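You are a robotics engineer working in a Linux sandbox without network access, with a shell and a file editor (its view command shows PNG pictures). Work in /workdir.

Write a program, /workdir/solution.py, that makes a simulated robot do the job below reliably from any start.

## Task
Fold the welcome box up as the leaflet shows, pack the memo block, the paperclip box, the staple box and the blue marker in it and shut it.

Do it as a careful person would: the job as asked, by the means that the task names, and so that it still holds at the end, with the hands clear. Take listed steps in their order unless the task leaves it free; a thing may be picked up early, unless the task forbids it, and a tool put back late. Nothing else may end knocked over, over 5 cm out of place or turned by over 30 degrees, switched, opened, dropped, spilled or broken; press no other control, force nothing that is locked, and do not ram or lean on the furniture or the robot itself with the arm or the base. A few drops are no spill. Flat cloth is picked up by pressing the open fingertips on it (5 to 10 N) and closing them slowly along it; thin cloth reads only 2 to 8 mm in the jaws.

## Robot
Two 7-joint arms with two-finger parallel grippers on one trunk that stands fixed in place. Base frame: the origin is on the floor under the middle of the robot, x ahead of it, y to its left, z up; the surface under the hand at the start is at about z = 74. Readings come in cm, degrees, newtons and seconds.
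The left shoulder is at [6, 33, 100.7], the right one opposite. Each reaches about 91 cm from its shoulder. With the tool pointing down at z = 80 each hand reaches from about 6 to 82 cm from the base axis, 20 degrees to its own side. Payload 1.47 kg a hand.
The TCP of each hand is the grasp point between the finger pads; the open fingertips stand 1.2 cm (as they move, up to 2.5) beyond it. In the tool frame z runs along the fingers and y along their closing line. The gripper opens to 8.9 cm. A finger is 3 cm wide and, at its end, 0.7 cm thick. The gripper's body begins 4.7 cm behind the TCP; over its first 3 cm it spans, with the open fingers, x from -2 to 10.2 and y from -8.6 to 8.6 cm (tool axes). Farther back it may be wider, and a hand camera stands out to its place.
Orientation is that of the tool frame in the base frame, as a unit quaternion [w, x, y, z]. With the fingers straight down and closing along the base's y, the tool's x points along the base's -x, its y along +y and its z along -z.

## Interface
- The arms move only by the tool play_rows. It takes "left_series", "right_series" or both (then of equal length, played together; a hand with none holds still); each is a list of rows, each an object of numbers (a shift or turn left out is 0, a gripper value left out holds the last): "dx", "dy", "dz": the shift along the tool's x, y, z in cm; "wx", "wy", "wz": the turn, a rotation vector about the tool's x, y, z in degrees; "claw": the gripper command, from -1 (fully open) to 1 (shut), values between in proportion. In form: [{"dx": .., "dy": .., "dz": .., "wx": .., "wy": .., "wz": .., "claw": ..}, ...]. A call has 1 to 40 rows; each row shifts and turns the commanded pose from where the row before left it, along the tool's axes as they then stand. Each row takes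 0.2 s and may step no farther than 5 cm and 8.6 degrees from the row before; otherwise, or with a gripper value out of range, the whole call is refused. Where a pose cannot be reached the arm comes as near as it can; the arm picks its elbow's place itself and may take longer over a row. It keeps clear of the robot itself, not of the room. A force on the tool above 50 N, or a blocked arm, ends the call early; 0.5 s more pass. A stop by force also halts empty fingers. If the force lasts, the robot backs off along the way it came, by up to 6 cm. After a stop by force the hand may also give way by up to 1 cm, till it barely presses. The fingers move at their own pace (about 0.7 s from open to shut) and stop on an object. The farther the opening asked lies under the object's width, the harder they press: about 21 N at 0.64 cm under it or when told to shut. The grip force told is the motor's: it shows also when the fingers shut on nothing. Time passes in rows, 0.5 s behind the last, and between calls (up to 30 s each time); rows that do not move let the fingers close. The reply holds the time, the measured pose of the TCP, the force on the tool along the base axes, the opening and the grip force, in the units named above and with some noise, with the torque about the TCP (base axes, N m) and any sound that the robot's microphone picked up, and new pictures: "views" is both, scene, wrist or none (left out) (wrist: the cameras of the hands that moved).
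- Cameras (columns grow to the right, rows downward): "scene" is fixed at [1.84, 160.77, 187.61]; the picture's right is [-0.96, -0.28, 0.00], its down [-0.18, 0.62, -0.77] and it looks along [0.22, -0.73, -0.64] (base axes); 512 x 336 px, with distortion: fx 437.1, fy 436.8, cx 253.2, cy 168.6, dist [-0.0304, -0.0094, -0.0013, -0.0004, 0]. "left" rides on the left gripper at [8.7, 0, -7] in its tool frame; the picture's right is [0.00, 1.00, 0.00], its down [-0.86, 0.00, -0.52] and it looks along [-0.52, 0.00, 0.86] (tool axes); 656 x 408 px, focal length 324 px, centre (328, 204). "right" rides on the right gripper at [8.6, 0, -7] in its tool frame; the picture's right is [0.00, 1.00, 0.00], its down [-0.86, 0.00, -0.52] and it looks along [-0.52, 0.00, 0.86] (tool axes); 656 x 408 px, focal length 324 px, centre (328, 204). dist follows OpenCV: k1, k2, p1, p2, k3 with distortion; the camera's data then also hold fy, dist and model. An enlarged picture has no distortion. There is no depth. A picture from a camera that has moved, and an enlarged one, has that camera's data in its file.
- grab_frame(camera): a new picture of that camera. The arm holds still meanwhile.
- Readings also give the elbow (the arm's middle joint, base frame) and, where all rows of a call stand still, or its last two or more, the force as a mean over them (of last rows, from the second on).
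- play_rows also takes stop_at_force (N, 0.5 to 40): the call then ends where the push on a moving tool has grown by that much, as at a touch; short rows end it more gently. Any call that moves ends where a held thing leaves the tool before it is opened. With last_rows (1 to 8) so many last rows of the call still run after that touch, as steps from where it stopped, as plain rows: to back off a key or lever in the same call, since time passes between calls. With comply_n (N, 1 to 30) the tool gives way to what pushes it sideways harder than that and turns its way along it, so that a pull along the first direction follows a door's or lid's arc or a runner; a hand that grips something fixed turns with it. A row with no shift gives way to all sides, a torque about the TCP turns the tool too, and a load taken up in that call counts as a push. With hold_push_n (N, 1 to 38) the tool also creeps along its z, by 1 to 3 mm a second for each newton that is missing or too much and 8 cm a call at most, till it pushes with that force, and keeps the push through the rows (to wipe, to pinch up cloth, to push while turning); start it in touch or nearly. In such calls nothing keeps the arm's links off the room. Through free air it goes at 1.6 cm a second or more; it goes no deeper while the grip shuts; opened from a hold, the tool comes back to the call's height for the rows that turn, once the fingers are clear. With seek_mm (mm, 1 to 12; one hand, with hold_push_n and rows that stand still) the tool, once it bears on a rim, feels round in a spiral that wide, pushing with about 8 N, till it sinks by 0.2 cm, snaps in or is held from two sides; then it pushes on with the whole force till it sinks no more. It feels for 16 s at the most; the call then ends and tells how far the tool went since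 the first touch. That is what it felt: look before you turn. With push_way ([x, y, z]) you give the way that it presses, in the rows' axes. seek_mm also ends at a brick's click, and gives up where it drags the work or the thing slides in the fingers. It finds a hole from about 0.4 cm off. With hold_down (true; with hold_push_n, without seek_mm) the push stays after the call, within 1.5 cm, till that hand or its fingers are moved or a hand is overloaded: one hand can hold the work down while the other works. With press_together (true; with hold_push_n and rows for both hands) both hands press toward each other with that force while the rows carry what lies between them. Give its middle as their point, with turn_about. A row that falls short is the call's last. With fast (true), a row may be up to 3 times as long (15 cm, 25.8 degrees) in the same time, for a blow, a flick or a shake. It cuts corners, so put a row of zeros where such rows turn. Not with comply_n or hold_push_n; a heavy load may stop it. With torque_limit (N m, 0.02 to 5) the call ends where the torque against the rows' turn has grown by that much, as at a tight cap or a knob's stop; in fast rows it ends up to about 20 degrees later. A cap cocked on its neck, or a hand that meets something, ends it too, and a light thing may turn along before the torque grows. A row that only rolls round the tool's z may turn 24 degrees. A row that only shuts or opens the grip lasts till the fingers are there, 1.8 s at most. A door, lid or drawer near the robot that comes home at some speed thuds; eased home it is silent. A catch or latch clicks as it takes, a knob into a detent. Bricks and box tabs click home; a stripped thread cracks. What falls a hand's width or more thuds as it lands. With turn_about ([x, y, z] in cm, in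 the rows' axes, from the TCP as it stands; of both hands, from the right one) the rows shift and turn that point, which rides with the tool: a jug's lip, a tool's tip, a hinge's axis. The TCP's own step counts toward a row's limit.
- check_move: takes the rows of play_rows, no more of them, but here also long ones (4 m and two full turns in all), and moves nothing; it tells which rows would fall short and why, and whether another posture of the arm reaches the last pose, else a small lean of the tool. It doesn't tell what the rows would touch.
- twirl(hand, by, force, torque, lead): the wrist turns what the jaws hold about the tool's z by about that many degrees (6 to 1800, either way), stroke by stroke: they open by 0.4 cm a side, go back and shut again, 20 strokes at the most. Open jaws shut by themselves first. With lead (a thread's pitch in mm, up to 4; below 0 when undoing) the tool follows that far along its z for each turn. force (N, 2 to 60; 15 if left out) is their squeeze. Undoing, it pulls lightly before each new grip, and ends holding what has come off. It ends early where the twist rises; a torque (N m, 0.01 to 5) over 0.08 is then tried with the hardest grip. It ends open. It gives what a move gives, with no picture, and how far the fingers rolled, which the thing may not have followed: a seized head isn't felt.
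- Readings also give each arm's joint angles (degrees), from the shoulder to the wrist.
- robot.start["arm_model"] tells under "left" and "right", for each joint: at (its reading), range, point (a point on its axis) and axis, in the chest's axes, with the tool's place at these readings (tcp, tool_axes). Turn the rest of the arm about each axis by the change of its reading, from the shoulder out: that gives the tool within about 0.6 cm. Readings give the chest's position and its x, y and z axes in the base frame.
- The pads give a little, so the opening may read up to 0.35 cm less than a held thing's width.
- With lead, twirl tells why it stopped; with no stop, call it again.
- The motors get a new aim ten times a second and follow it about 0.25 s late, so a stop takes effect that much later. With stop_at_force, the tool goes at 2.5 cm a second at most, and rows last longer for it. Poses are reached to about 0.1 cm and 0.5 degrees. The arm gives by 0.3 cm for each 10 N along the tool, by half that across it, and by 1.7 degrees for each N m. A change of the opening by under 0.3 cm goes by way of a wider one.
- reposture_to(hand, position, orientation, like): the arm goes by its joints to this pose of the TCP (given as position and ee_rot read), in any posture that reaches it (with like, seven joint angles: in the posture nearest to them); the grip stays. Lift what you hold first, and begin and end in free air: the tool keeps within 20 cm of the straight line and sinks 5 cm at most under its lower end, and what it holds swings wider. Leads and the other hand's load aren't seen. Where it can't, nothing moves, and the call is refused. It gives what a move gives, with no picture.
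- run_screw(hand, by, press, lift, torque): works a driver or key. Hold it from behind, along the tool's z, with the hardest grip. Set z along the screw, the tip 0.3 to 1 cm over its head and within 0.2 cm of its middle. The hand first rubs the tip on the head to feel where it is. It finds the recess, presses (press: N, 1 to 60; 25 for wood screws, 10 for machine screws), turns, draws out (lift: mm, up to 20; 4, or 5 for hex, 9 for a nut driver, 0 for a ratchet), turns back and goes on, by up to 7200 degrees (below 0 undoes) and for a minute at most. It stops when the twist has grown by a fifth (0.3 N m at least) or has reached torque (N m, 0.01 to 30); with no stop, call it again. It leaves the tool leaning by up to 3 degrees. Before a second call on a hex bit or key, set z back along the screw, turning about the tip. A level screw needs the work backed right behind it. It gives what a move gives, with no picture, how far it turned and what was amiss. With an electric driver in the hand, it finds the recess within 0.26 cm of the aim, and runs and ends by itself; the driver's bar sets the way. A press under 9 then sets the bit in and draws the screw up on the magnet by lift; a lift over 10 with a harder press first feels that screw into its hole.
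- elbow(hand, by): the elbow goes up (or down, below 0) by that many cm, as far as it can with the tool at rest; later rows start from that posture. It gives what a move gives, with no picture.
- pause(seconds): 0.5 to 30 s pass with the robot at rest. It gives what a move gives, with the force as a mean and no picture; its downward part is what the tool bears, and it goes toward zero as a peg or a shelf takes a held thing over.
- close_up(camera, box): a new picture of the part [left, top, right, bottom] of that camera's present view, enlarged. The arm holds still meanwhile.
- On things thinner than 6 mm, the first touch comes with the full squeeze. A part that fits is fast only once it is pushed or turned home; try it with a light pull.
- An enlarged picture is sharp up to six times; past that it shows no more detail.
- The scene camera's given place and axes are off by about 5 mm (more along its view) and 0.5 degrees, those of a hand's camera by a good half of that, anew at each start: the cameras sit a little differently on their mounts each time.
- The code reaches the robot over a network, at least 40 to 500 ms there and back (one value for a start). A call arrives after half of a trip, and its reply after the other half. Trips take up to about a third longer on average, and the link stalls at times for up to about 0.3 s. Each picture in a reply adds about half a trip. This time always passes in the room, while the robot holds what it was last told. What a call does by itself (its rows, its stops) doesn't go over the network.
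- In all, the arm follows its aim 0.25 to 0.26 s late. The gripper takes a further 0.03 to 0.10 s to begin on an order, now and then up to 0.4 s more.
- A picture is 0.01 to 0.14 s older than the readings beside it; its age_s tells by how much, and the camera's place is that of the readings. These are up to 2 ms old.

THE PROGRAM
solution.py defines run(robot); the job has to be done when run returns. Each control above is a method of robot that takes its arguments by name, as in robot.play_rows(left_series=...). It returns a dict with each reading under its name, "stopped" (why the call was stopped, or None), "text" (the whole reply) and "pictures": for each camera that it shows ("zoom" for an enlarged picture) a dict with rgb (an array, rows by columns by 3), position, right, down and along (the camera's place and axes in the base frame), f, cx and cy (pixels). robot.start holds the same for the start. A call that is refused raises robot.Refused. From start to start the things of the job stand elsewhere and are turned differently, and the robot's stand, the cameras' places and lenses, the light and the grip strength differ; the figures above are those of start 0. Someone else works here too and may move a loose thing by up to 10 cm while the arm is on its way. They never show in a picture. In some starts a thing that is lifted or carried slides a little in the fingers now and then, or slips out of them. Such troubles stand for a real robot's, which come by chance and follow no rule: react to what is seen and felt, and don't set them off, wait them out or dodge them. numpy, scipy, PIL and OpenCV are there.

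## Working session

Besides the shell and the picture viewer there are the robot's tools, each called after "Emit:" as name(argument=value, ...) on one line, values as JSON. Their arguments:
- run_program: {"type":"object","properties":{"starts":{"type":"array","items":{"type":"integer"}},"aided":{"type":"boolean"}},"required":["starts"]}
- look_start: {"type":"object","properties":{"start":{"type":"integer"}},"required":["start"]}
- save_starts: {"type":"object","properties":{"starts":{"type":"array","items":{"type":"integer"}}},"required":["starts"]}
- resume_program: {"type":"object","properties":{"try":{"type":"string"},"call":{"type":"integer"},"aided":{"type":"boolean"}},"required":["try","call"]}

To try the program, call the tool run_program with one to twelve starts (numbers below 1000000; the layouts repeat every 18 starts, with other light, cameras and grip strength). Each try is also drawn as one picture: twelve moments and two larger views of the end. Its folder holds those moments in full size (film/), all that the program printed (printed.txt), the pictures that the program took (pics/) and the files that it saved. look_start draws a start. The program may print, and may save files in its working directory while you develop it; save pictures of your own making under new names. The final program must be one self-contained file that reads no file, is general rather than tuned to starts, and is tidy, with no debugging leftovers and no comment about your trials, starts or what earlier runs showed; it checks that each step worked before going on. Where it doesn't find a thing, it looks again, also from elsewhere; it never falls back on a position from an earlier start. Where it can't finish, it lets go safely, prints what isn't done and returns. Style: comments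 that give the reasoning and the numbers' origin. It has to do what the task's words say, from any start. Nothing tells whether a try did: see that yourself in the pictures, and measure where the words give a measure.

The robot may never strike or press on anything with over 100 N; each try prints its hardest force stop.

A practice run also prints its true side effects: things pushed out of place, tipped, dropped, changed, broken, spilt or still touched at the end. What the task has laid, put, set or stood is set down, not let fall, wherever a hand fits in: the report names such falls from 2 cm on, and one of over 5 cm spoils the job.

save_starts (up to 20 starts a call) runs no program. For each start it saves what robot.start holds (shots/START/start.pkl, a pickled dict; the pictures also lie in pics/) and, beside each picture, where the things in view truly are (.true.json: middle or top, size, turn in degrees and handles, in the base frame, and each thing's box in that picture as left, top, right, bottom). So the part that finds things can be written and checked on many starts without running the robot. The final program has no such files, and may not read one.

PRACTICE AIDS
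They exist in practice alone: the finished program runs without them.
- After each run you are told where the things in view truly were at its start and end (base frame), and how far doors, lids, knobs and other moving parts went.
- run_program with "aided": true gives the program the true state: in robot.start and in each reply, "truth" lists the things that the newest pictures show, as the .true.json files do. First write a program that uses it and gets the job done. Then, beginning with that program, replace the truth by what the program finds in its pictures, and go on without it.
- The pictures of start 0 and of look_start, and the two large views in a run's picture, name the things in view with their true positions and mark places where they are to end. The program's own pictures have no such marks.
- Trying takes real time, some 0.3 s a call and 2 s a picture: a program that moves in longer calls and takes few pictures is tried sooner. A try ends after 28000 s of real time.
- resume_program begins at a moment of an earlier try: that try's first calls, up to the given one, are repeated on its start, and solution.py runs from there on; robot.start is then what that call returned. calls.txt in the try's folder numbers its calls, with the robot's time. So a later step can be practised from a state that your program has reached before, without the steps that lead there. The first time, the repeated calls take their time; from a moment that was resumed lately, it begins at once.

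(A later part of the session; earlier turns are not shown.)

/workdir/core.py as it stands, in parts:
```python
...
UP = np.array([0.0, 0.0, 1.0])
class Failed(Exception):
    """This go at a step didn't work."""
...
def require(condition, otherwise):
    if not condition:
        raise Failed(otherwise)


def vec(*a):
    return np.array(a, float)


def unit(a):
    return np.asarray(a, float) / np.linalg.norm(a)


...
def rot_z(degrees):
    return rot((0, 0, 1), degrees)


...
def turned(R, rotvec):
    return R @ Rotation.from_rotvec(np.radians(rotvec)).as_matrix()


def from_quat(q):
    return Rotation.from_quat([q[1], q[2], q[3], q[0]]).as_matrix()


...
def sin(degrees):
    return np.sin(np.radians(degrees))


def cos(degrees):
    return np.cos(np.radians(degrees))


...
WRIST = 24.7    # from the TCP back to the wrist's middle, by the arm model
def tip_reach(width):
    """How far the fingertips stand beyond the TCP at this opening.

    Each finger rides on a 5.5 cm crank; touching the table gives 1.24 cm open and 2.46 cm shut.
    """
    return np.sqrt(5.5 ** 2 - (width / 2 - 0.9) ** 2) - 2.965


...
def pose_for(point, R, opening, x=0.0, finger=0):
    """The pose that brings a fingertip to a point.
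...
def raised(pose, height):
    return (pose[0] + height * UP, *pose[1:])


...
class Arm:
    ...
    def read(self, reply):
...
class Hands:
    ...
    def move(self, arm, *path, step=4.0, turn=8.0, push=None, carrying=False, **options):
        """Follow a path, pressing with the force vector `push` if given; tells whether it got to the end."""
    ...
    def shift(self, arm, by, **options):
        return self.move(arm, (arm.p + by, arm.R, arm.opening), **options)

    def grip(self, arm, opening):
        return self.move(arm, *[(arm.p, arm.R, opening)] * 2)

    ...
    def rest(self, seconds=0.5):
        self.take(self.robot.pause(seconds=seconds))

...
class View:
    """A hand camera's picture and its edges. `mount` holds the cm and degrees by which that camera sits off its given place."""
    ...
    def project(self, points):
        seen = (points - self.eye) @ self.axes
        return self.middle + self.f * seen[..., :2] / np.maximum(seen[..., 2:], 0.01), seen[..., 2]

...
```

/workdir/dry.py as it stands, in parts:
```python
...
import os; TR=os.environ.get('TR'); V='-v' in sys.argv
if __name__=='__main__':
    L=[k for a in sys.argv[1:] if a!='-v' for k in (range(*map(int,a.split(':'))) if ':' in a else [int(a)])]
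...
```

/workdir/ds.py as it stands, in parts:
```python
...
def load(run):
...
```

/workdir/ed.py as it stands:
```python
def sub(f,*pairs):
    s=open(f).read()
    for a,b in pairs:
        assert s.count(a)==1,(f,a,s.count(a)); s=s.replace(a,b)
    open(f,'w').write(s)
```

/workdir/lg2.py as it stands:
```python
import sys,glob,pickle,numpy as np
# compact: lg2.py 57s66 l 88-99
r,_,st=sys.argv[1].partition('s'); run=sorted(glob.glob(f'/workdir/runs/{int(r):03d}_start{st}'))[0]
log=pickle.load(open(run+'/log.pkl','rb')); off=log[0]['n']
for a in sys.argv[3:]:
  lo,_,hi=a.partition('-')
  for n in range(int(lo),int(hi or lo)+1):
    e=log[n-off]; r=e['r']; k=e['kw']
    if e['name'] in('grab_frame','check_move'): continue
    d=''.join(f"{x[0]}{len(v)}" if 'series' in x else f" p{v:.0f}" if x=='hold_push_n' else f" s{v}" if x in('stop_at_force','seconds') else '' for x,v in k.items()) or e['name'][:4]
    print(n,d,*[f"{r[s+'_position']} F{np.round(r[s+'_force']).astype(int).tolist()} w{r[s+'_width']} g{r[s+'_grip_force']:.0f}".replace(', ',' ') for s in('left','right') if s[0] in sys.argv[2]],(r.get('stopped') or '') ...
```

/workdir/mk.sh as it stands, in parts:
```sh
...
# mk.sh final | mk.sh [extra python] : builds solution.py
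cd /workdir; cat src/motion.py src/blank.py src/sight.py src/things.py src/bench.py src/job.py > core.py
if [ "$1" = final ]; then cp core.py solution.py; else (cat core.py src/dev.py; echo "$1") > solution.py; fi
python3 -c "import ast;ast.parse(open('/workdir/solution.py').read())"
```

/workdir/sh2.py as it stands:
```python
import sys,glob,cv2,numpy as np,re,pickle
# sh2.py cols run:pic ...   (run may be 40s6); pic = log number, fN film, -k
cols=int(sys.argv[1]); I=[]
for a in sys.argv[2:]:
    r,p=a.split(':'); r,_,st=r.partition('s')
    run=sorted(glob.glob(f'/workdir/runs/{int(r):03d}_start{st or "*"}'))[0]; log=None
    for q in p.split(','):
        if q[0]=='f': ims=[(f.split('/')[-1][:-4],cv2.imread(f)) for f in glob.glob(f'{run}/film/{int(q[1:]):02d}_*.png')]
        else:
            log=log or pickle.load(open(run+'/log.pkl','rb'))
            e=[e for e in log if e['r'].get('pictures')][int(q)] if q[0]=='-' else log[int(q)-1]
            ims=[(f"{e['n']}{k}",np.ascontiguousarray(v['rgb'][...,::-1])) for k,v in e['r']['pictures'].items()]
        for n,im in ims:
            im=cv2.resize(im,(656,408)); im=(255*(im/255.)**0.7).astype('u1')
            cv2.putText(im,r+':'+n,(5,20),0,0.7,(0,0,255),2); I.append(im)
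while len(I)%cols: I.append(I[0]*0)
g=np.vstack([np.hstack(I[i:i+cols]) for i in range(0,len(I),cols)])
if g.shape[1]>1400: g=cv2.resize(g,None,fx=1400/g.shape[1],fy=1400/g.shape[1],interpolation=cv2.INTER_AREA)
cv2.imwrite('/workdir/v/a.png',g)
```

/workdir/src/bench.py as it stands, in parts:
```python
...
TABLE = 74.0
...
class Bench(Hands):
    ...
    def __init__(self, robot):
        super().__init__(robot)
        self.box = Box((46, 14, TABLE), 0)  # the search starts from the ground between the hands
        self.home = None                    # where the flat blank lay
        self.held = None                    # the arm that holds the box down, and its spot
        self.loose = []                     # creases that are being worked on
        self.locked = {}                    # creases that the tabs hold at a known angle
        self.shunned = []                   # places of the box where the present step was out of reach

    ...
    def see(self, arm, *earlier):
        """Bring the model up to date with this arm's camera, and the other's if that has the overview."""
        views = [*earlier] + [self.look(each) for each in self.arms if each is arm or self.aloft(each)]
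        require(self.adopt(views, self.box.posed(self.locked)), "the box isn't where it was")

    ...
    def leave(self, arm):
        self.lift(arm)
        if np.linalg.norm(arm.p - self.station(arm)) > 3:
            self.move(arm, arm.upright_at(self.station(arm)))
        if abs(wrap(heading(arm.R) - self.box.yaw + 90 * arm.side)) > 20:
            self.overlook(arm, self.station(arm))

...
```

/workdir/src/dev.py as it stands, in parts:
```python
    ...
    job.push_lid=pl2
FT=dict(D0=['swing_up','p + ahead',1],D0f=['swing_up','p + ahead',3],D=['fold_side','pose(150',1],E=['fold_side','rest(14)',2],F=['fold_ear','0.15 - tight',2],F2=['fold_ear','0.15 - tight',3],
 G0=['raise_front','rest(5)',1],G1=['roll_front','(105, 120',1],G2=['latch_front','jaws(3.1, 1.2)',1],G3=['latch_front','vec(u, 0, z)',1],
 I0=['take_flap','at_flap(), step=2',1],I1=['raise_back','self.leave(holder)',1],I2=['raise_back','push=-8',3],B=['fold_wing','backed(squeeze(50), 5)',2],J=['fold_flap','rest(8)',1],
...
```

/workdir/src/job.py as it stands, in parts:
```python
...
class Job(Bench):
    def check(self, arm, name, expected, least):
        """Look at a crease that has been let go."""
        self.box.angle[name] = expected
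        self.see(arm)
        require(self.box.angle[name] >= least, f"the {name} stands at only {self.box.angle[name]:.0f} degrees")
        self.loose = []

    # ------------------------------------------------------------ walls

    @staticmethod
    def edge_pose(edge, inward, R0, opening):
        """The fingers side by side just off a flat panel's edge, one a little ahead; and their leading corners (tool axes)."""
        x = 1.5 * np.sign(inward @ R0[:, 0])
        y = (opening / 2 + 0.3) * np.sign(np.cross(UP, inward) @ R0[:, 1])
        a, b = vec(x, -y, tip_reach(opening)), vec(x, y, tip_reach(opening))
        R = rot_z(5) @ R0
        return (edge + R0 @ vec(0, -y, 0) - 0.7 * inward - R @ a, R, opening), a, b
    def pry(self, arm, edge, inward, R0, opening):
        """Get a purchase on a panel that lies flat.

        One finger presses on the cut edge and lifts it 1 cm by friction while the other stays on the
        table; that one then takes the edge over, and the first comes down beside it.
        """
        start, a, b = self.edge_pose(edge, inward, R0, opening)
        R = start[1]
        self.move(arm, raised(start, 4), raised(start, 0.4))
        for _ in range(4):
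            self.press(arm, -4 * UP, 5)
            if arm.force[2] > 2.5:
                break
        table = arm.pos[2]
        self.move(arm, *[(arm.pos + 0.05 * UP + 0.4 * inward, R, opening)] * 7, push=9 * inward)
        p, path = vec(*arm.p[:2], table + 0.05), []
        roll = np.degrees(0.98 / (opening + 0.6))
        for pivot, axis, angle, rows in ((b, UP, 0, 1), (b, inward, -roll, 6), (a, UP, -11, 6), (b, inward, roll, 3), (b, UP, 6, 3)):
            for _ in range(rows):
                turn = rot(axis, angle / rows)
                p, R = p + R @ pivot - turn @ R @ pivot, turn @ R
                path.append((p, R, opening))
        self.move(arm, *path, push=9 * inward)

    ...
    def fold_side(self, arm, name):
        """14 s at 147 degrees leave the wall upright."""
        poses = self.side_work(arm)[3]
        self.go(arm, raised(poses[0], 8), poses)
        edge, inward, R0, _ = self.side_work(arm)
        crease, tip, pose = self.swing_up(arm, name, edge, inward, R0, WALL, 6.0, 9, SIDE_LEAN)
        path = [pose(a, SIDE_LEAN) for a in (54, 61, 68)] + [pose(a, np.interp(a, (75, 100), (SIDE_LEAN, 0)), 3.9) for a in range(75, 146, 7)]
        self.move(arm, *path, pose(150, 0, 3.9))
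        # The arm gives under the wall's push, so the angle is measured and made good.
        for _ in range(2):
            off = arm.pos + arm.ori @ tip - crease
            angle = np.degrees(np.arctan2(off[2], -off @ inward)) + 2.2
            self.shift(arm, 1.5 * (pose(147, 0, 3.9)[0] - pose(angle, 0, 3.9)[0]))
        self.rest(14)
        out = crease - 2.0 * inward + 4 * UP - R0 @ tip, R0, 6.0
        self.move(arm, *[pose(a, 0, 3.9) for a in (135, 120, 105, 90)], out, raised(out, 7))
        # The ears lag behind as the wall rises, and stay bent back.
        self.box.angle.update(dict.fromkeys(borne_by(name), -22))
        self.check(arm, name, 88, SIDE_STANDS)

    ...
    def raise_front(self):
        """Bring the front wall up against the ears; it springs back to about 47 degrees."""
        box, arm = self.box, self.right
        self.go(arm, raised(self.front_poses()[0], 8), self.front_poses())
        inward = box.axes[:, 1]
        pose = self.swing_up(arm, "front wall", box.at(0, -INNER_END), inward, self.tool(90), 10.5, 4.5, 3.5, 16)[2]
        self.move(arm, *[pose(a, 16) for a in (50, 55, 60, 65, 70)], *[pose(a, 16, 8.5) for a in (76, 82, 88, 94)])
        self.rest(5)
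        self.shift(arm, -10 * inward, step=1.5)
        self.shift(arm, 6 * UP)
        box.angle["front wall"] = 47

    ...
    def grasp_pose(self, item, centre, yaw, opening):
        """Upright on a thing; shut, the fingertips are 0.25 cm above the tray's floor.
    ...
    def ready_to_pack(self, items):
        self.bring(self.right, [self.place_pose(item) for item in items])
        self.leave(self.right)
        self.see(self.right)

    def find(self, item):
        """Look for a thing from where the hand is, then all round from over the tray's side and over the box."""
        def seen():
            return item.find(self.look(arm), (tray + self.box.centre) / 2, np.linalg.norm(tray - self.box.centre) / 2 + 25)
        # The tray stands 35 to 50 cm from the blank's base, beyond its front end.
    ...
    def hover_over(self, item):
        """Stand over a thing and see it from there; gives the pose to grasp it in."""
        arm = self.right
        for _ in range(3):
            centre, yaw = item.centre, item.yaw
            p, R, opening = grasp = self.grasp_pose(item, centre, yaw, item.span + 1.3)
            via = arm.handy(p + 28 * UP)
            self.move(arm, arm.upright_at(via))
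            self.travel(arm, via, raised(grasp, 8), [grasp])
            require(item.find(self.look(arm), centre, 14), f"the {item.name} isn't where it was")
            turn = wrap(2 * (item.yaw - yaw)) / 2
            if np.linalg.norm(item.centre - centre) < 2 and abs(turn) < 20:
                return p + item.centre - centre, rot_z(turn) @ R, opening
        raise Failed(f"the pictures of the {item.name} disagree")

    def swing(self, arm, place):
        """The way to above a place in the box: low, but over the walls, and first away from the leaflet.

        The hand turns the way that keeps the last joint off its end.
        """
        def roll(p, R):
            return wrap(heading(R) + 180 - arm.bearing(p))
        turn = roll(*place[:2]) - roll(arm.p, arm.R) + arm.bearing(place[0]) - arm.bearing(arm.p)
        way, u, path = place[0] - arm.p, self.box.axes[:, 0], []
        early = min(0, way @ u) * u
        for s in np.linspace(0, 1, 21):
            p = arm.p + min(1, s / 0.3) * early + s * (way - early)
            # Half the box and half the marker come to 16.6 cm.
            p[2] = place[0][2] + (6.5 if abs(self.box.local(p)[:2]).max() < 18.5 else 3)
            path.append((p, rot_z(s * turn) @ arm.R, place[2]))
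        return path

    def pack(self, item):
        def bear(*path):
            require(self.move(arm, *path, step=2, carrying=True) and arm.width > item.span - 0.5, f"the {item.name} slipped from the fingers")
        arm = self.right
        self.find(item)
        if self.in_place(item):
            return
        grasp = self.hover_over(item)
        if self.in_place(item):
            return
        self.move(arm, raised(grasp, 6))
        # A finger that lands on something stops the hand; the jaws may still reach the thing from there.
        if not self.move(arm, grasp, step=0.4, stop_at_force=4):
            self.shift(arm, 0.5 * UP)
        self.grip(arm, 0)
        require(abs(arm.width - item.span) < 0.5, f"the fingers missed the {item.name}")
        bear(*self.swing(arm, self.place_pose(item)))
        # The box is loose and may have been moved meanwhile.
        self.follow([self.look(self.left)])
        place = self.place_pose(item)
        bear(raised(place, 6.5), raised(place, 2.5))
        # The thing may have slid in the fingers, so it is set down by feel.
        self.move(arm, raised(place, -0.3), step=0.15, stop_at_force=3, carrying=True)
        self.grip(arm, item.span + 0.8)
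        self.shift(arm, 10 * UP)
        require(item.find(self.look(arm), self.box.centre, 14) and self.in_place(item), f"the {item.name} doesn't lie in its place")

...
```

```bash
cd /workdir && python3 - <<'E'
from ed import *
sub('src/job.py',
('''        self.loose = []

    # ------------------------------------------------------------ walls
''','''        self.loose = []

    # ------------------------------------------------------------ walls

    def keep_bent(self, arm, name, seconds):
        """A bent wall pushes back with 1.3 N or more; if it doesn't, the fingers have gone over it and it still lies low."""
        self.rest(seconds)
        if np.linalg.norm(arm.force) < 0.6:
            self.box.angle[name] = 0
            raise Failed(f"the fingers lost the {name}")
'''),
('''        table = arm.pos[2]
        self.move(arm, *[(arm.pos + 0.05 * UP + 0.4 * inward, R, opening)] * 7, push=9 * inward)
''','''        # Pulling toward the shoulder lifts the hand by 0.02 cm a newton, which would carry it over the card.
        table, lift = arm.pos[2], 0.02 * max(0, 9 * inward @ unit((arm.shoulder - arm.pos) * vec(1, 1, 0)))
        self.move(arm, *[(arm.pos + (0.05 - lift) * UP + 0.4 * inward, R, opening)] * 7, push=9 * inward)
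'''),
('        self.rest(14)\n','        self.keep_bent(arm, name, 14)\n'),
('        self.rest(5)\n','        self.keep_bent(arm, "front wall", 5)\n'),
('''        self.leave(self.right)
        self.see(self.right)

''','''        self.leave(self.right)
        self.see(self.right)
        for item in items:
            self.find(item)
        self.amid = np.mean([item.centre for item in items], 0)

'''),
('''grasp = self.grasp_pose(item, centre, yaw, item.span + 1.3)
''','''grasp = self.grasp_pose(item, centre, yaw, item.span + room)
'''),
('''        arm = self.right
        for _ in range(3):
            centre, yaw''','''        # The hand lands within 0.4 cm of its aim; less room is only tried where a neighbour may be close.
        arm, room = self.right, 1.3 if item.troubles < 3 else 0.7
        for _ in range(3):
            centre, yaw'''),
('''        self.move(arm, raised(grasp, 6))
        # A finger that lands on something stops the hand; the jaws may still reach the thing from there.
        if not self.move(arm, grasp, step=0.4, stop_at_force=4):
            self.shift(arm, 0.5 * UP)
        self.grip(arm, 0)
        require(abs(arm.width - item.span) < 0.5, f"the fingers missed the {item.name}")
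''','''        self.pick(item, *grasp)
'''),
('''    def swing(self, arm, place):''','''    def pick(self, item, p, R, opening):
        """Shut the jaws on a thing and on nothing else.

        A finger may land on the tray's rim (1.4 cm high), or pinch that too, which adds 0.3 cm to the
        width. Then the open hand, just above the rim, sweeps the thing 2 cm toward the others.
        """
        arm, inward = self.right, R[:, 1] * np.sign(R[:, 1] @ (self.amid - p))
        self.move(arm, (p + 6 * UP, R, opening))
        for again in (False, True):
            if again:
                sweep = pose_for(vec(*p[:2], TABLE + 1.65), R, opening)[0]
                self.move(arm, (sweep, R, opening), (sweep + 2 * inward, R, opening), step=0.3)
            if self.move(arm, (p + 2 * again * inward, R, opening), step=0.4, stop_at_force=4):
                self.grip(arm, 0)
                require(arm.width > item.span - 0.5, f"the fingers missed the {item.name}")
                if arm.width < item.span + 0.15:
                    return
                self.grip(arm, opening)
            require(arm.pos[2] < p[2] + 0.95, f"a finger has landed on the {item.name} or on a neighbour")
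        raise Failed(f"the {item.name} can't be gripped where it lies")

    def swing(self, arm, place):'''),
)
sub('src/bench.py',('''        self.held = None                    # the arm''','''        self.amid = None                    # the middle of where the things to pack lay
        self.held = None                    # the arm'''))
sub('src/dev.py',("E=['fold_side','rest(14)',2]","E=['fold_side','keep_bent',2]"),("G0=['raise_front','rest(5)',1]","G0=['raise_front','keep_bent',1]"))
E
cat t7.py | head -20; grep -n "" runs/057_start58/out.txt | sed -n '/fold the side/,/fold the front wall/p' | cut -c1-200; python3 lg2.py 57s58 r 164-170
cat > t19.py <<'E'
import glob,re,numpy as np,collections
D=collections.defaultdict(list)
for f in glob.glob('runs/05*/out.txt'):
    for l in open(f):
        if 'check<fold_side' in l:
            for k,a,b in re.findall(r'(\w\wE)=(-?\d+)\((-?\d+)\)',l): D[k].append((int(b),int(a)))
for k,v in D.items(): v=np.array(v); print(k,np.sort(v[:,0]).tolist(),'err',np.sort(v[:,1]-v[:,0])[[0,1,-2,-1]])
E
python3 t19.py
```

```text
from t6 import *
for d in sorted(sum((glob.glob(f'runs/{a}*') for a in sys.argv[2:]),[])):
    log=pickle.load(open(d+'/log.pkl','rb')); TT=truths(log); o=[]
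    for nm in sys.argv[1].split(','):
        last=None; s=nm+':'
        for T in TT:
            if nm in T and 'now' in T[nm] and (last is None or abs(T[nm]['now']-last)>1.4): last=T[nm]['now']; s+=f" {last:.0f}@{T[nm]['n']}"
        o.append(s)
    print(d[5:],' | '.join(o))
5:== 30 fold the side walls [52s]
6:36 go<hop<steady 736:0.95/291:0.95/692:0.94 err[ 0.05 -0.01] -0.3
7:46 go<fold_side<fold_sides 700:0.92/149:0.91 err[-0.07 -0.06] -0.4
8:59 check<fold_side<fold_sides 322:0.98 err[-0.09  0.01] -0.2 NS=88(88) NFE=-14(-14) NBE=-17(-14)
9:  place [-4.5  0. ] 0 home [-4.31  0.02] 0
10:71 go<hop<bring 676:0.95/561:0.94/439:0.94 err[0.04 0.05] -0.1
11:80 hop<steady<fold_sides 602:0.95/337:0.92 err[0.13 0.14] -0.0
12:90 go<fold_side<fold_sides 578:0.94/189:0.97 err[0.01 0.05] -0.2
13:102 check<fold_side<fold_sides 356:0.97 err[0.16 0.19] 0.4 FS=92(92) FFE=-30(-30) FBE=-29(-30)
14:== 102 fold the back ears [279s]
15:  place [4.5 4. ] 0 home [0.12 4.27] 1
16:110 hop<bring<steady 672:0.96/492:0.88 err[-0.05  0.06] 0.3
17:119 hop<steady<fold_ears 606:0.93/303:1.00 err[0.04 0.22] 0.4
18:129 go<fold_ear<fold_ears 586:0.92/372:0.93 err[0.   0.13] 0.4
19:136 check<fold_ear<fold_ears 402:0.94 err[0.09 0.27] 0.4 FBE=96(91)
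20:143 go<fold_ear<fold_ears 829:0.91/374:0.95 err[0.03 0.15] 0.5
21:150 check<fold_ear<fold_ears 440:0.92 err[0.01 0.16] 0.4 NBE=91(91)
22:== 150 fold the front ears [396s]
23:157 hop<steady<fold_ears 429:0.98/662:0.94 err[ 0.03 -0.01] 0.4
24:167 go<fold_ear<fold_ears 611:0.94/406:0.96 err[ 0.05 -0.05] 0.6
25:   ! 168 stopped in row 4 (right hand): the force on the tool passed its limit at 50 N (the readings are from after the stop); the commanded pose is now the me
26:TROUBLE 168 the right arm was stopped | ['fold_ears', 'fold_ear', 'move']
27:180 survey 839:0.95/397:0.95 err[0.03 0.  ] 0.4
28:188 go<hop<steady 862:0.94/414:0.97/771:0.96 err[0.01 0.04] 0.5 FFE=-26(-27)
29:198 go<fold_ear<fold_ears 737:0.95/399:0.95 err[ 0.06 -0.05] 0.6 FFE=-27(-27)
30:205 check<fold_ear<fold_ears 449:0.87 err[ 0.22 -0.02] 0.4 FFE=94(91)
31:211 go<fold_ear<fold_ears 713:0.94/426:0.96 err[ 0.06 -0.08] 0.4
32:218 check<fold_ear<fold_ears 464:0.89 err[-0.02 -0.08] 0.4 NFE=93(91)
33:== 218 fold the front wall [523s]
164 repo [43.78 2.81 106.94] F[0 0 -1] w5.52 g0 
166 r8 [63.05 14.49 85.95] F[0 0 0] w0.0 g20 
168 r18 [62.87 14.65 79.39] F[0 1 0] w0.0 g0 stopped in row 4 (right hand): the force on the tool passed 
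169 r2 [62.82 14.61 79.28] F[-1 0 2] w2.0 g0 
170 r4 [63.32 12.07 84.79] F[0 -1 -1] w2.0 g0 
NFE [-22, -19, -18, -18, -18, -17, -17, -17, -17, -16, -15, -14, -14, -14, -14, -13, -13, -13, -13, -13, -13, -13, -13, -13, -13, -13, -13, -13, -13, -13, -13, -13, -13, -13, -13, -13, -13, -13, -13, -13, -13, -13, -13, -12, -1] err [-12  -1   9  10]
NBE [-22, -19, -18, -18, -17, -17, -17, -17, -16, -15, -14, -14, -14, -14, -14, -13, -13, -13, -13, -13, -13, -13, -13, -13, -13, -13, -13, -13, -13, -13, -13, -13, -13, -13, -13, -13, -13, -13, -13, -13, -12, -1] err [-13  -8   2  13]
FFE [-78, -34, -32, -32, -32, -31, -31, -31, -30, -30, -30, -30, -30, -30, -30, -29, -29, -29, -28, -28, -28, -28, -28, -27, -27, -26, -25, -24, -24, -24, -24, -24, -23, -23, -21, -20, -18, -14, -13, 0, 0, 0, 0, 0, 0, 0, 0] err [-4 -4  2 53]
FBE [-78, -34, -32, -32, -32, -31, -31, -31, -30, -30, -30, -30, -30, -30, -30, -30, -29, -29, -29, -28, -28, -28, -28, -28, -27, -27, -26, -25, -24, -24, -24, -24, -24, -23, -23, -21, -20, -18, -14, -13, 0, 0, 0, 0, 0, 0, 0, 0] err [-1 -1 10 55]
```

```bash
cd /workdir && python3 - <<'E'
import pickle,numpy as np
log=pickle.load(open('runs/057_start58/log.pkl','rb'))
for n in (166,168,197,199):
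    e=log[n-1]; r=e['r']; print(n,e['name'],r.get('right_position'),r.get('right_joint angles'),r.get('right_elbow'),r.get('left_position'),r.get('left_force'))
    if n in(168,199): print([{k:round(v,2) for k,v in x.items()} for x in e['kw']['right_series'][:6]])
print(log[167]['r']['text'][:420])
T={t['name']:t for e in log[:168] if e['r'].get('pictures') for t in e['r'].get('truth') or []}
for k in T:
    if 'leaf' in k or 'stand' in k or k=='welcome box': print({a:b for a,b in T[k].items() if a!='box'})
print(list(T))
E
python3 sh2.py 2 57s58:167,198
```

```text
166 play_rows [63.05, 14.49, 85.95] [32.2, 57.6, 2.9, 52.3, 23.2, 62.0, 103.6] [29.05, -18.16, 111.95] [44.9, 28.77, 76.78] [-2.0, -1.0, 22.5]
168 play_rows [62.87, 14.65, 79.39] [32.4, 61.7, 3.6, 55.7, 24.1, 54.7, 100.5] [29.6, -17.47, 110.04] [44.89, 28.82, 76.88] [-1.0, 1.3, 4.2]
[{'dx': 1.23, 'dy': -0.03, 'dz': 2.93, 'wx': 0.06, 'wy': -0.15, 'wz': -0.12}, {'dx': 1.69, 'dy': -0.0, 'dz': 3.63, 'wx': -0.0, 'wy': 0.0, 'wz': 0.0}, {'dx': 0.23, 'dy': 2.08, 'dz': -0.11, 'wx': 0.0, 'wy': 0.0, 'wz': 0.0}, {'dx': 0.23, 'dy': 2.08, 'dz': -0.11, 'wx': 0.0, 'wy': 0.0, 'wz': 0.0}, {'dx': -0.03, 'dy': -0.0, 'dz': -0.06, 'wx': 0.0, 'wy': 0.0, 'wz': 0.0, 'claw': 0.69}, {'dx': -0.14, 'dy': -0.02, 'dz': 0.08, 'wx': 0.0, 'wy': 0.0, 'wz': 0.0, 'claw': 0.37}]
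197 play_rows [63.15, 14.75, 85.74] [31.3, 58.4, 5.0, 51.5, 21.1, 61.7, 104.4] [29.6, -18.28, 111.65] [45.21, 28.91, 76.79] [-3.3, 0.0, 23.1]
199 play_rows [57.3, 20.27, 78.38] [37.7, 59.8, 5.7, 61.5, 22.5, 48.6, 106.1] [27.79, -15.51, 111.06] [45.21, 28.91, 76.79] [-3.2, -0.7, 21.3]
[{'dx': 1.35, 'dy': 0.1, 'dz': 2.63, 'wx': -0.01, 'wy': -0.07, 'wz': -0.0}, {'dx': 1.69, 'dy': -0.0, 'dz': 3.63, 'wx': -0.0, 'wy': -0.0, 'wz': 0.0}, {'dx': 0.23, 'dy': 2.08, 'dz': -0.11, 'wx': 0.0, 'wy': 0.0, 'wz': 0.0}, {'dx': 0.23, 'dy': 2.07, 'dz': -0.11, 'wx': 0.0, 'wy': 0.0, 'wz': 0.0}, {'dx': -0.03, 'dy': -0.0, 'dz': -0.06, 'wx': 0.0, 'wy': 0.0, 'wz': 0.0, 'claw': 0.69}, {'dx': -0.14, 'dy': -0.02, 'dz': 0.08, 'wx': 0.0, 'wy': 0.0, 'wz': 0.0, 'claw': 0.37}]
t: 289.3
left_position: [44.89, 28.82, 76.88]
left_ee_rot: [0.146, 0.63, 0.753, -0.121]
left_force: [-1.0, 1.3, 4.2]
left_ft_torque: [0.06, 0.08, -0.05]
left_width: 5.48
left_grip_force: 0.5
left_joint angles: [-4.6, 9.0, 4.5, 145.5, 45.9, 29.5, 58.8]
left_elbow: [15.83, 33.32, 128.93]
right_position: [62.87, 14.65, 79.39]
right_ee_rot: [-0.139, 0.751, -0.624, -0.165]
right_force: [-0.4, 0.9, -0.1]
right_ft_torque: [
{'name': 'welcome box', 'centre': [45.5, 26.4, 74.1], 'size': [19.3, 18.3, 0.3], 'yaw': 10.0, 'tilt': 0, 'foot_top_z': [74.0, 74.3]}
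{'name': 'welcome box leaflet', 'centre': [72.2, 28.2, 87.3], 'size': [42.0, 19.3, 26.5], 'yaw': -89.0, 'tilt': 0, 'foot_top_z': [74.0, 100.5]}
['welcome box', 'memo block', 'welcome box inside', 'paperclip box', 'staple box', 'blue marker', 'welcome box back wall', 'welcome box lid', 'welcome box right back ear', 'welcome box right lid wing', 'blue marker cap', 'stationery tray', 'welcome box left lid wing', 'welcome box left back ear', 'welcome box leaflet', 'welcome box lid flap', 'welcome box wall top', 'welcome box inner wall', 'welcome box front wall', 'welcome box right front ear', 'welcome box left front ear', 'welcome box right side', 'welcome box left side']
```

View /workdir/v/a.png

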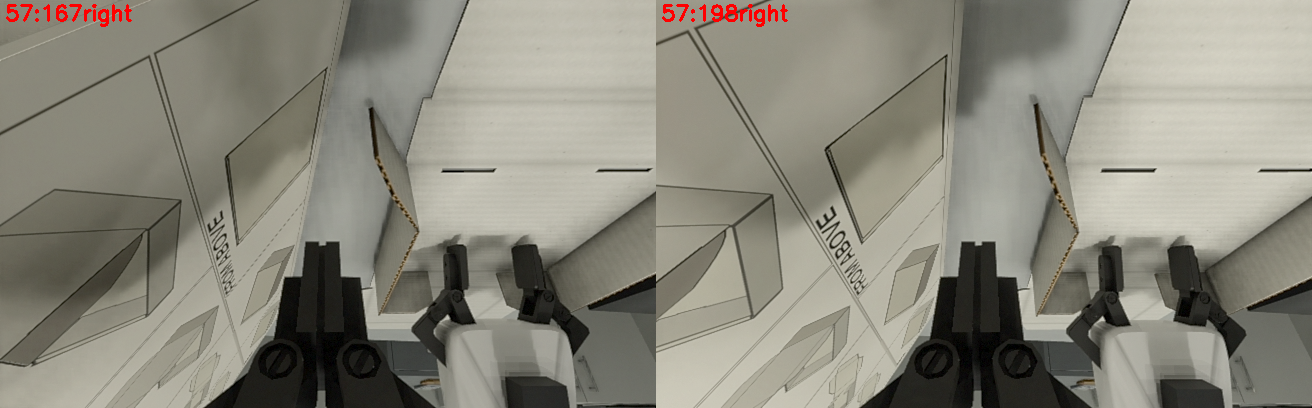

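```bash
cd /workdir && cat > t20.py <<'E'
import json,glob,pickle,numpy as np
np.set_printoptions(suppress=True,precision=1,linewidth=220)
def R(a): a=np.radians(a); return np.array([[np.cos(a),-np.sin(a)],[np.sin(a),np.cos(a)]])
for d in sorted(glob.glob('runs/05[4-7]*')):
    log=pickle.load(open(d+'/log.pkl','rb')); last=None; o=[]
    for e in log:
        for t in e['r'].get('truth') or [] if e['r'].get('pictures') else []:
            if t['name'].endswith('leaflet'):
                c=np.r_[t['centre'],t['yaw'],t['tilt']]
                if last is None or abs(c-last).max()>0.15: o.append(f"{e['n']}:{c}"); last=c
    if len(o)>1: print(d[5:],*o[:5])
for s in range(18):
    T={}
    for f in glob.glob(f'/workdir/shots/{s}/pics/*.true.json'):
        j=json.load(open(f))
        for t in (j if isinstance(j,list) else j.get('things',[])): T[t['name']]=t
    L,B=T['welcome box leaflet'],T['welcome box']
    foot=[np.array(L['centre'][:2])+R(L['yaw'])@[a*21,-9.65] for a in(1,-1)]
    print(s,B['yaw'],L['yaw']+90,L['size'],*[(f-B['centre'][:2])@R(B['yaw']) for f in foot])
E
python3 t20.py
```

```text
055_start19 5:[ 72.   28.9  87.3 -93.    0. ] 309:[ 72.4  28.9  87.3 -92.    0. ]
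055_start22 5:[ 72.2  28.2  87.3 -89.    0. ] 342:[ 72.6  28.3  87.3 -89.    0. ]
055_start52 11:[ 75.7  22.3  87.3 -90.    0. ] 103:[ 75.8  22.3  87.3 -91.    0. ]
055_start7 11:[ 75.2   7.1  87.3 -81.    0. ] 88:[ 75.4   7.1  87.3 -81.    0. ]
057_start58 5:[ 72.2  28.2  87.3 -89.    0. ] 198:[ 73.3  28.4  87.3 -87.    0. ]
057_start61 11:[ 75.2   7.1  87.3 -81.    0. ] 89:[ 75.5   7.2  87.3 -81.    0. ]Traceback (most recent call last):
  File "/workdir/t20.py", line 17, in <module>
    L,B=T['welcome box leaflet'],T['welcome box']
        ~^^^^^^^^^^^^^^^^^^^^^^^
KeyError: 'welcome box leaflet'
```

```bash
cd /workdir && cat > t20.py <<'E'
import json,glob,pickle,numpy as np
np.set_printoptions(suppress=True,precision=1,linewidth=220)
def R(a): a=np.radians(a); return np.array([[np.cos(a),-np.sin(a)],[np.sin(a),np.cos(a)]])
D={}
for d in sorted(glob.glob('runs/05[2-7]*')):
    s=int(d.split('start')[1])%18
    if s in D: continue
    log=pickle.load(open(d+'/log.pkl','rb')); T={}
    if log[0]['n']!=1: continue
    for e in log[:60]:
        for t in e['r'].get('truth') or [] if e['r'].get('pictures') else []: T.setdefault(t['name'],t)
    if 'welcome box leaflet' in T: D[s]=T
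for s in sorted(D):
    T=D[s]; L,B=T['welcome box leaflet'],T['welcome box']; tr=T.get('stationery tray')
    foot=[np.array(L['centre'][:2])+R(L['yaw'])@[a*21,-9.65] for a in(1,-1)]
    print(s,B['yaw'],L['yaw']+90,L['size'],*[(f-B['centre'][:2])@R(B['yaw']) for f in foot], 'tray',tr and (np.array(tr['centre'][:2])-B['centre'][:2])@R(B['yaw']))
pickle.dump(D,open('lay.pkl','wb'))
E
python3 t20.py; for r in 055_start19 055_start22 055_start52 055_start7 057_start61; do grep -E "^==|place" runs/$r/out.txt | cut -c1-60 | tr '\n' ';' | sed 's/\[[0-9]*s\]//g; s/fold the //g' | cut -c1-620; echo; done
```

```text
0 23.0 -8.0 [42.0, 19.3, 26.5] [ 10.4 -22.8] [32.1 13.2] tray [ -9.8 -40.5]
1 3.0 -3.0 [42.0, 19.3, 26.5] [ 15.  -10.6] [19.4 31.2] tray [  6.9 -37.4]
2 -7.0 0.0 [42.0, 19.3, 26.5] [ 22.5 -18.1] [17.4 23.6] tray [  8.7 -35.2]
3 13.0 1.0 [42.0, 19.3, 26.5] [ 14.3 -18.1] [23.1 23. ] tray [ -2.5 -40.3]
4 10.0 1.0 [42.0, 19.3, 26.5] [ 14.3 -17.7] [20.8 23.8] tray [  5.2 -39.6]
5 -8.0 1.0 [42.0, 19.3, 26.5] [ 21.4 -19.8] [14.8 21.7] tray [ 10.9 -41. ]
6 15.0 3.0 [42.0, 19.3, 26.5] [ 12.4 -33.4] [21.2  7.6] tray [ -4.4 -40.2]
7 17.0 9.0 [42.0, 19.3, 26.5] [ 12.4 -27.3] [18.3 14.3] tray [-16.6 -36.3]
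9 12.0 4.0 [42.0, 19.3, 26.5] [ 17.9 -21.9] [23.7 19.7] tray [ -5.5 -39.5]
10 -6.0 -6.0 [42.0, 19.3, 26.5] [ 16.4 -16.1] [16.4 25.9] tray [ 17.8 -37.1]
11 -17.0 -13.0 [42.0, 19.3, 26.5] [ 21.7 -23.7] [18.8 18.2] tray [  6.2 -41.9]
12 -8.0 -4.0 [42.0, 19.3, 26.5] [ 17.4 -15.1] [14.5 26.8] tray [ 13.7 -33.6]
13 12.0 13.0 [42.0, 19.3, 26.5] [ 19.5 -19.9] [18.8 22.1] tray [  7.1 -34.3]
15 1.0 7.0 [42.0, 19.3, 26.5] [ 18.8 -22.7] [14.4 19.1] tray [  3.5 -44.7]
16 1.0 0.0 [42.0, 19.3, 26.5] [ 14.6 -26.9] [15.3 15.1] tray [ -7.1 -47.1]
17 -7.0 -9.0 [42.0, 19.3, 26.5] [ 14.7 -13.7] [16.1 28.2] tray [  5.2 -41.1]
== 0 find the blank ;== 30 side walls ;  place [-4.5  0. ] 5 home [-3.99  0.1 ] 6;== 138 back ears ;  place [ 6. -0.] 0 home [2.19 0.95] 6;  place [ 6. -0.] 0 home [2.04 0.87] 6;  place [6. 0.] 0 home [2.03 0.84] 6;== 218 front ears ;  place [-3.  4.] 0 home [-1.21  4.72] 6;== 265 front wall ;== 301 raise the back wall ;== 347 far wing ;  place [-1.5 -2. ] 5 home [-1.9   2.29] 12;== 388 near wing ;== 411 flap ;== 437 set the box for packing ;== 442 pack the four things ;== 521 check them ;== 525 shut the box ;

== 0 find the blank ;== 30 side walls ;  place [-4.5 -0. ] 5 home [-4.09  0.02] 5;== 109 back ears ;  place [ 6. -0.] 0 home [ 2.07 -0.07] 6;== 157 front ears ;  place [-1.5  4. ] -5 home [0.42 3.93] 1;== 204 front wall ;  place [0. 2.] 0 home [0.45 5.51] 0;

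== 0 find the blank ;== 30 side walls ;  place [-4.5  0. ] 0 home [-4.32  0.12] 0;== 103 back ears ;== 173 front ears ;  place [0. 4.] -5 home [-3.98  4.11] -5;== 220 front wall ;== 368 raise the back wall ;

== 0 find the blank ;== 30 side walls ;  place [-4.5 -0. ] 0 home [-4.47 -0.08] 1;== 100 back ears ;== 139 front ears ;  place [-0.  4.] 0 home [-4.36  4.12] 1;== 186 front wall ;== 220 raise the back wall ;  place [3. 8.] -5 home [-1.22 12.21] -4;== 268 far wing ;  place [0. 0.] 5 home [-0.96 12.39] 2;== 308 near wing ;  place [0. 0.] -10 home [-0.16 12.77] -7;== 348 flap ;== 374 set the box for packing ;== 379 pack the four things ;== 458 check them ;== 462 shut the box ;

== 0 find the blank ;== 30 side walls ;  place [-4.5  0. ] 0 home [-4.4  -0.05] 0;== 101 back ears ;== 140 front ears ;  place [-0.  4.] 0 home [-4.    4.08] 1;== 187 front wall ;== 224 raise the back wall ;  place [3. 8.] -5 home [-0.92 11.94] -4;== 271 far wing ;  place [0. 0.] 5 home [-0.73 11.85] 1;== 311 near wing ;  place [0. 0.] -10 home [-0.45 11.99] -8;== 351 flap ;== 377 set the box for packing ;== 382 pack the four things ;TROUBLE 520 the blue marker doesn't lie in its place | ['pac;
```

```bash
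cd /workdir && cat > t21.py <<'E'
import pickle,numpy as np,cv2
from core import *
log=pickle.load(open('runs/057_start58/log.pkl','rb')); L=pickle.load(open('lay.pkl','rb'))[4]['welcome box leaflet']
ims=[]
for e in log[:160]:
    for k,p in (e['r'].get('pictures') or {}).items():
        v=View.__new__(View); v.mount=np.zeros(6); v.given=np.array(p['position']),np.c_[p['right'],p['down'],p['along']]; v.f=p['f']; v.middle=vec(p['cx'],p['cy'])-.5
        W=lambda a,b,z: vec(*L['centre'][:2],74)+rot_z(L['yaw'])@vec(a,b,z)
        ok=0
        for a in(21,-21):
            px,d=v.project(np.array([W(a,-9.65,0),W(a,-9.65+.6*10,10)])); ok+=((px>0)&(px<(656,408))).all() and (d>0).all()
        if not ok: continue
        im=p['rgb'][...,::-1].copy()
        for s,c in((.5,(0,0,255)),(.73,(0,200,0))):
            for a in(21,-21):
                P,d=v.project(np.array([W(a,-9.65+s*z,z) for z in np.arange(0,27,1.)]))
                for q in P[d>1]: cv2.circle(im,tuple(np.int32(np.clip(q,-999,999)).tolist()),1,c,-1)
        cv2.putText(im,str(e['n']),(5,20),0,.6,(0,0,255)); ims.append(im)
print(len(ims)); ims=ims[::max(1,len(ims)//4)][:4]
cv2.imwrite('v/a.png',np.vstack([np.hstack(ims[:2]),np.hstack(ims[2:4])]) if len(ims)>3 else np.hstack(ims))
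E
python3 t21.py
```

```text
23
```

View /workdir/v/a.png

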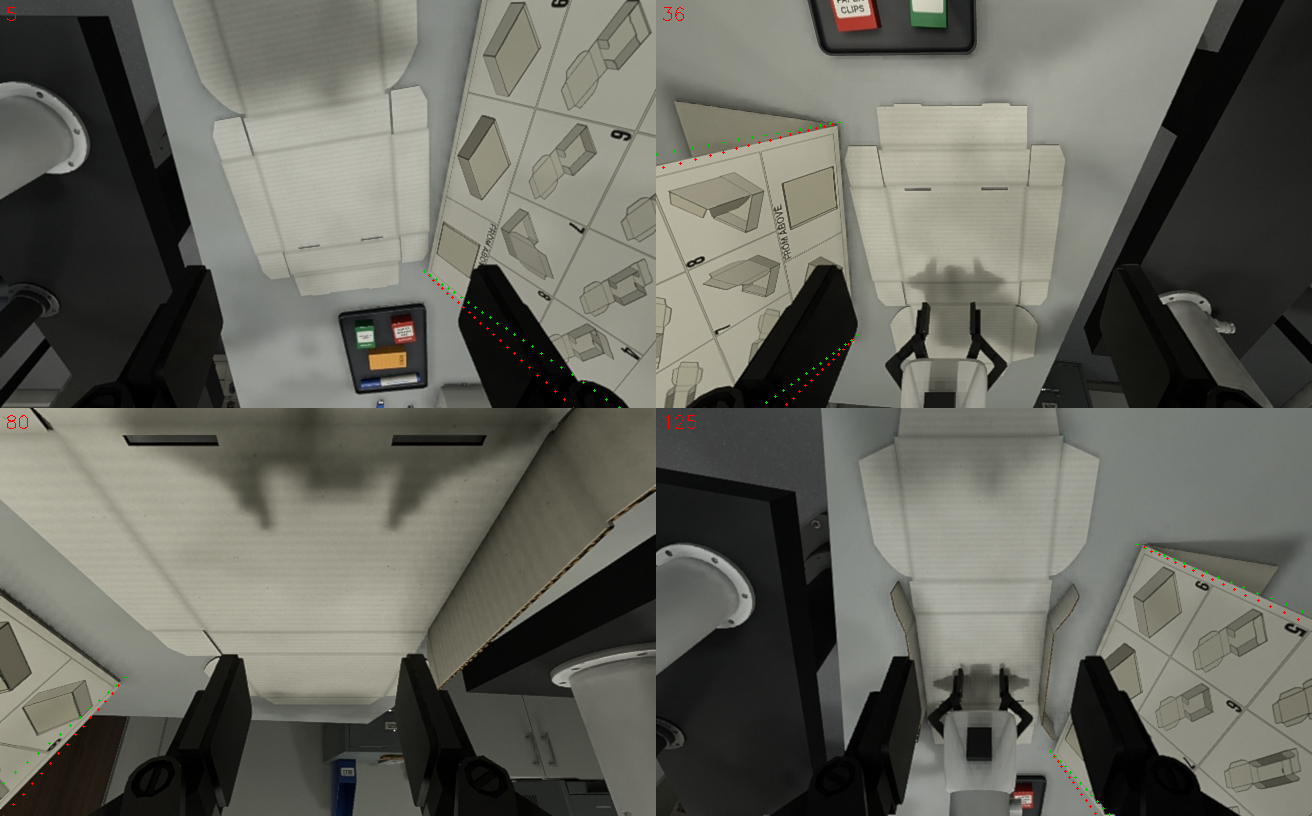

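```bash
cd /workdir && cat dry.py | cut -c1-240; cat > t22.py <<'E'
import pickle,glob,sys,re,numpy as np,collections
from core import *
np.set_printoptions(suppress=True,precision=1,linewidth=220)
def cloud(pose):
    p,R,o=pose; tip,h=tip_reach(o),o/2
    P=[(sx*x,sy*y,z) for sx in(-1,1) for sy in(-1,1) for x,y,z in((1.5,h+.7,tip),(2,h+4.2,-4.7),(3.7,4,-8),(4,4,-16),(4,4,-WRIST))]+[(x,y,z) for x in(7,10.2) for y in(-2.1,2.1) for z in(-5,-10)]
    return p+np.array(P)@R.T
def clear(pose,L):
    q=(cloud(pose)-vec(*L['centre'][:2],74))@rot_z(L['yaw'])
    d=np.max([(-9.65+.5*q[:,2]-q[:,1])*.894,abs(q[:,0])-21,q[:,2]-26.5],0); return d.min(),d.argmin()
if __name__=='__main__':
  for d in sorted(sum((glob.glob(f'runs/{a}*') for a in sys.argv[1:]),[])):
    log=pickle.load(open(d+'/log.pkl','rb')); L=None; prev=None; o={}
    steps=[(int(a),b.replace('fold the ','')[:9]) for a,b in re.findall(r'== (\d+) (.*) \[',open(d+'/out.txt').read())]
    for e in log:
        r=e['r']
        for t in r.get('truth') or [] if r.get('pictures') else []:
            if t['name'].endswith('leaflet'): L=t
        if e['name']=='play_rows' and L and prev and 'left_position' in r:
            for h in('left','right'):
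                p,R,w=np.array(prev[h+'_position']),from_quat(prev[h+'_ee_rot']),prev[h+'_width']
                for x in e['kw'].get(h+'_series',[]):
                    p=p+R@vec(*[x.get(k,0) for k in('dx','dy','dz')]); R=turned(R,vec(*[x.get(k,0) for k in('wx','wy','wz')])); w=(1-x['claw'])*4.45 if 'claw' in x else w
                    c,i=clear((p,R,w),L); s=[b for a,b in steps if a<e['n']][-1]
                    if c<o.get(s,(1.0,))[0]: o[s]=(c,e['n'],h[0],'cam' if i>19 else ['tip','kn','body','body','wr'][i%5])
        if 'left_position' in r: prev=r
    print(d[5:].replace('start',''),int(d.split('start')[1])%18,'; '.join(f"{s} {c:.1f}@{n}{h} {k}" for s,(c,n,h,k) in o.items()))
E
python3 t22.py 055 056 057
```

```text
import sys,re,numpy as np,cv2
from fake import *
import items as IT
from multiprocessing import Pool
G={}; exec(open('core.py').read(),G)
Box,Job,Hands,Failed,vec=[G[k] for k in('Box','Job','Hands','Failed','vec')]
G['require']=lambda c,m: None
def one(i):
    r=Fake(i%18); T=IT.truth(i%18); b=T['welcome box']; msgs=[]
    rng=np.random.default_rng(i); jit=(i>=18)*rng.uniform(-1,1,3)*[3,4,5]
    def find(it,view,near,reach):
        if reach==10: return False
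        if it.centre is None: t=T[it.name]; it.centre=vec(*t['centre'][:2],74); it.yaw=t['yaw']+90
        return True
    G['Item'].find=find; G['refine']=lambda *a:0; G['support']=lambda *a:(100,1); G['search']=lambda *a:0
    class J(Job):
        def look(s,arm): return None
        def adopt(s,views,box):
            if s.home is None: s.box.centre=vec(b['centre'][0]+jit[0],b['centre'][1]+jit[1],74); s.box.yaw=b['yaw']+jit[2]
            s.box.angle.update(s.locked); return True
        def best_place(s,*a):
            p=super().best_place(*a)
            if p is not s.box: r.stat.setdefault(r.phase,{}).setdefault('pl',(0,[]))[1].append(np.r_[s.box.local(p.centre)[:2],p.yaw-s.box.yaw].round().astype(int).tolist())
            return p
        def pack(s,it):
            super().pack(it); it.centre=s.box.at(*it.spot[:2]); it.yaw=s.box.yaw+it.spot[2]
        def fold_side(s,arm,name): r.phase=name; super().fold_side(arm,name)
        def let_go(s,t): msgs.append((r.phase,str(t))); super().let_go(t)
    j=J(r); L,R,box=j.left,j.right,j.box; home=Box((b['centre'][0]+jit[0],b['centre'][1]+jit[1],74),b['yaw']+jit[2])
    G['print']=lambda *a:0
    lf=[t for k,t in T.items() if 'leaflet' in k]
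    if lf: lf=lf[0]; LF=Box((*lf['centre'][:2],74),lf['yaw']+90); LF.centre=LF.centre+vec(*jit[:2],0)
    else: LF=Box(home.at(15.5+9.65+1.5,8),home.yaw)
    def watch(n,q):
        p,Rm,P_,A=ARM[n].fk(q); u,v,z=LF.local(np.vstack([G['hull']((p,Rm,r.w[n])),P_[4]])).T
        return dict(q4=(q[3],n[0]),leaf=(np.max([(-9.65+.73*z-u)*.81,abs(v)-21,z-26.5],0).min(),n[0]))
    r.watch=watch
    def ph(n): r.phase=n
    if TR:
        orig=r.reply
        def rep(*a,**k):
            o=orig(*a,**k)
            if r.phase in TR: print(r.n,sys._getframe(1).f_code.co_name[:6],[f.f_code.co_name for f in (sys._getframe(2),sys._getframe(3),sys._getframe(4))],*[f"{n[0]} {home.local(o[n+'_position']).round()} {r.q[n].round()}" for n in ARM])
            return o
        r.reply=rep
    err=''
    for title,*step in j.plan():
        ph(title.replace('fold the ','').replace('raise the back wall','raise back').replace('pack the ',''))
        if not j.attempt(*step): err='FAILED '+title; break
    o=[]
    TH=lambda p:dict(big=float(os.environ.get('BIG',12)) if p!='raise back' else 10.4,small=5,own=12.5,lim=-1,q4=35,err=-.3,sw=-60,leaf=2,ease=0)
    for p,d in r.stat.items():
        bad=[f"{k}={v[0]:.1f}{'/'.join(map(str,v[1:-1]))}@{v[-1]+1}" for k,v in d.items() if k!='pl' and v[0]<TH(p)[k]]
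        if bad or V and 'pl' in d: o.append(f"{p}: {' '.join(bad)}"+(f" {d['pl'][1]}" if 'pl' in d else ''))
    return f"{i} {home.centre[:2].round()} {home.yaw:.0f} t={r.t:.0f} {err} | "+' | '.join(o)+''.join('\n      '+' '.join(map(str,m))[:170].replace('np.float64','') for m in msgs[-3:])
import os; TR=os.environ.get('TR'); V='-v' in sys.argv
if __name__=='__main__':
    L=[k for a in sys.argv[1:] if a!='-v' for k in (range(*map(int,a.split(':'))) if ':' in a else [int(a)])]
    with Pool(2) as p:
        for o in p.imap(one,L): print(o,flush=True)
055_19 1 side wall 0.8@128l tip; front ear -0.3@246r kn
055_20 2 
055_22 4 front ear -0.6@185r kn
055_23 5 
055_26 8 
055_30 12 
055_32 14 
055_33 15 
055_39 3 
055_42 6 
055_52 16 side wall -0.1@93l tip
055_7 7 
056_20 2 
056_23 5 
056_26 8 
056_29 11 
056_31 13 
056_42 6 front ear -0.6@177r cam
056_44 8 
056_52 16 side wall 0.4@93l tip
057_54 0 
057_55 1 front ear 0.9@179r tip
057_57 3 
057_58 4 front ear -1.3@169r kn
057_60 6 front ear -0.6@178r cam
057_61 7 
057_63 9 
057_64 10 front ear 0.7@169r kn; pack the  0.3@467r cam
057_66 12 
057_70 16 side wall 0.2@93l tip
```

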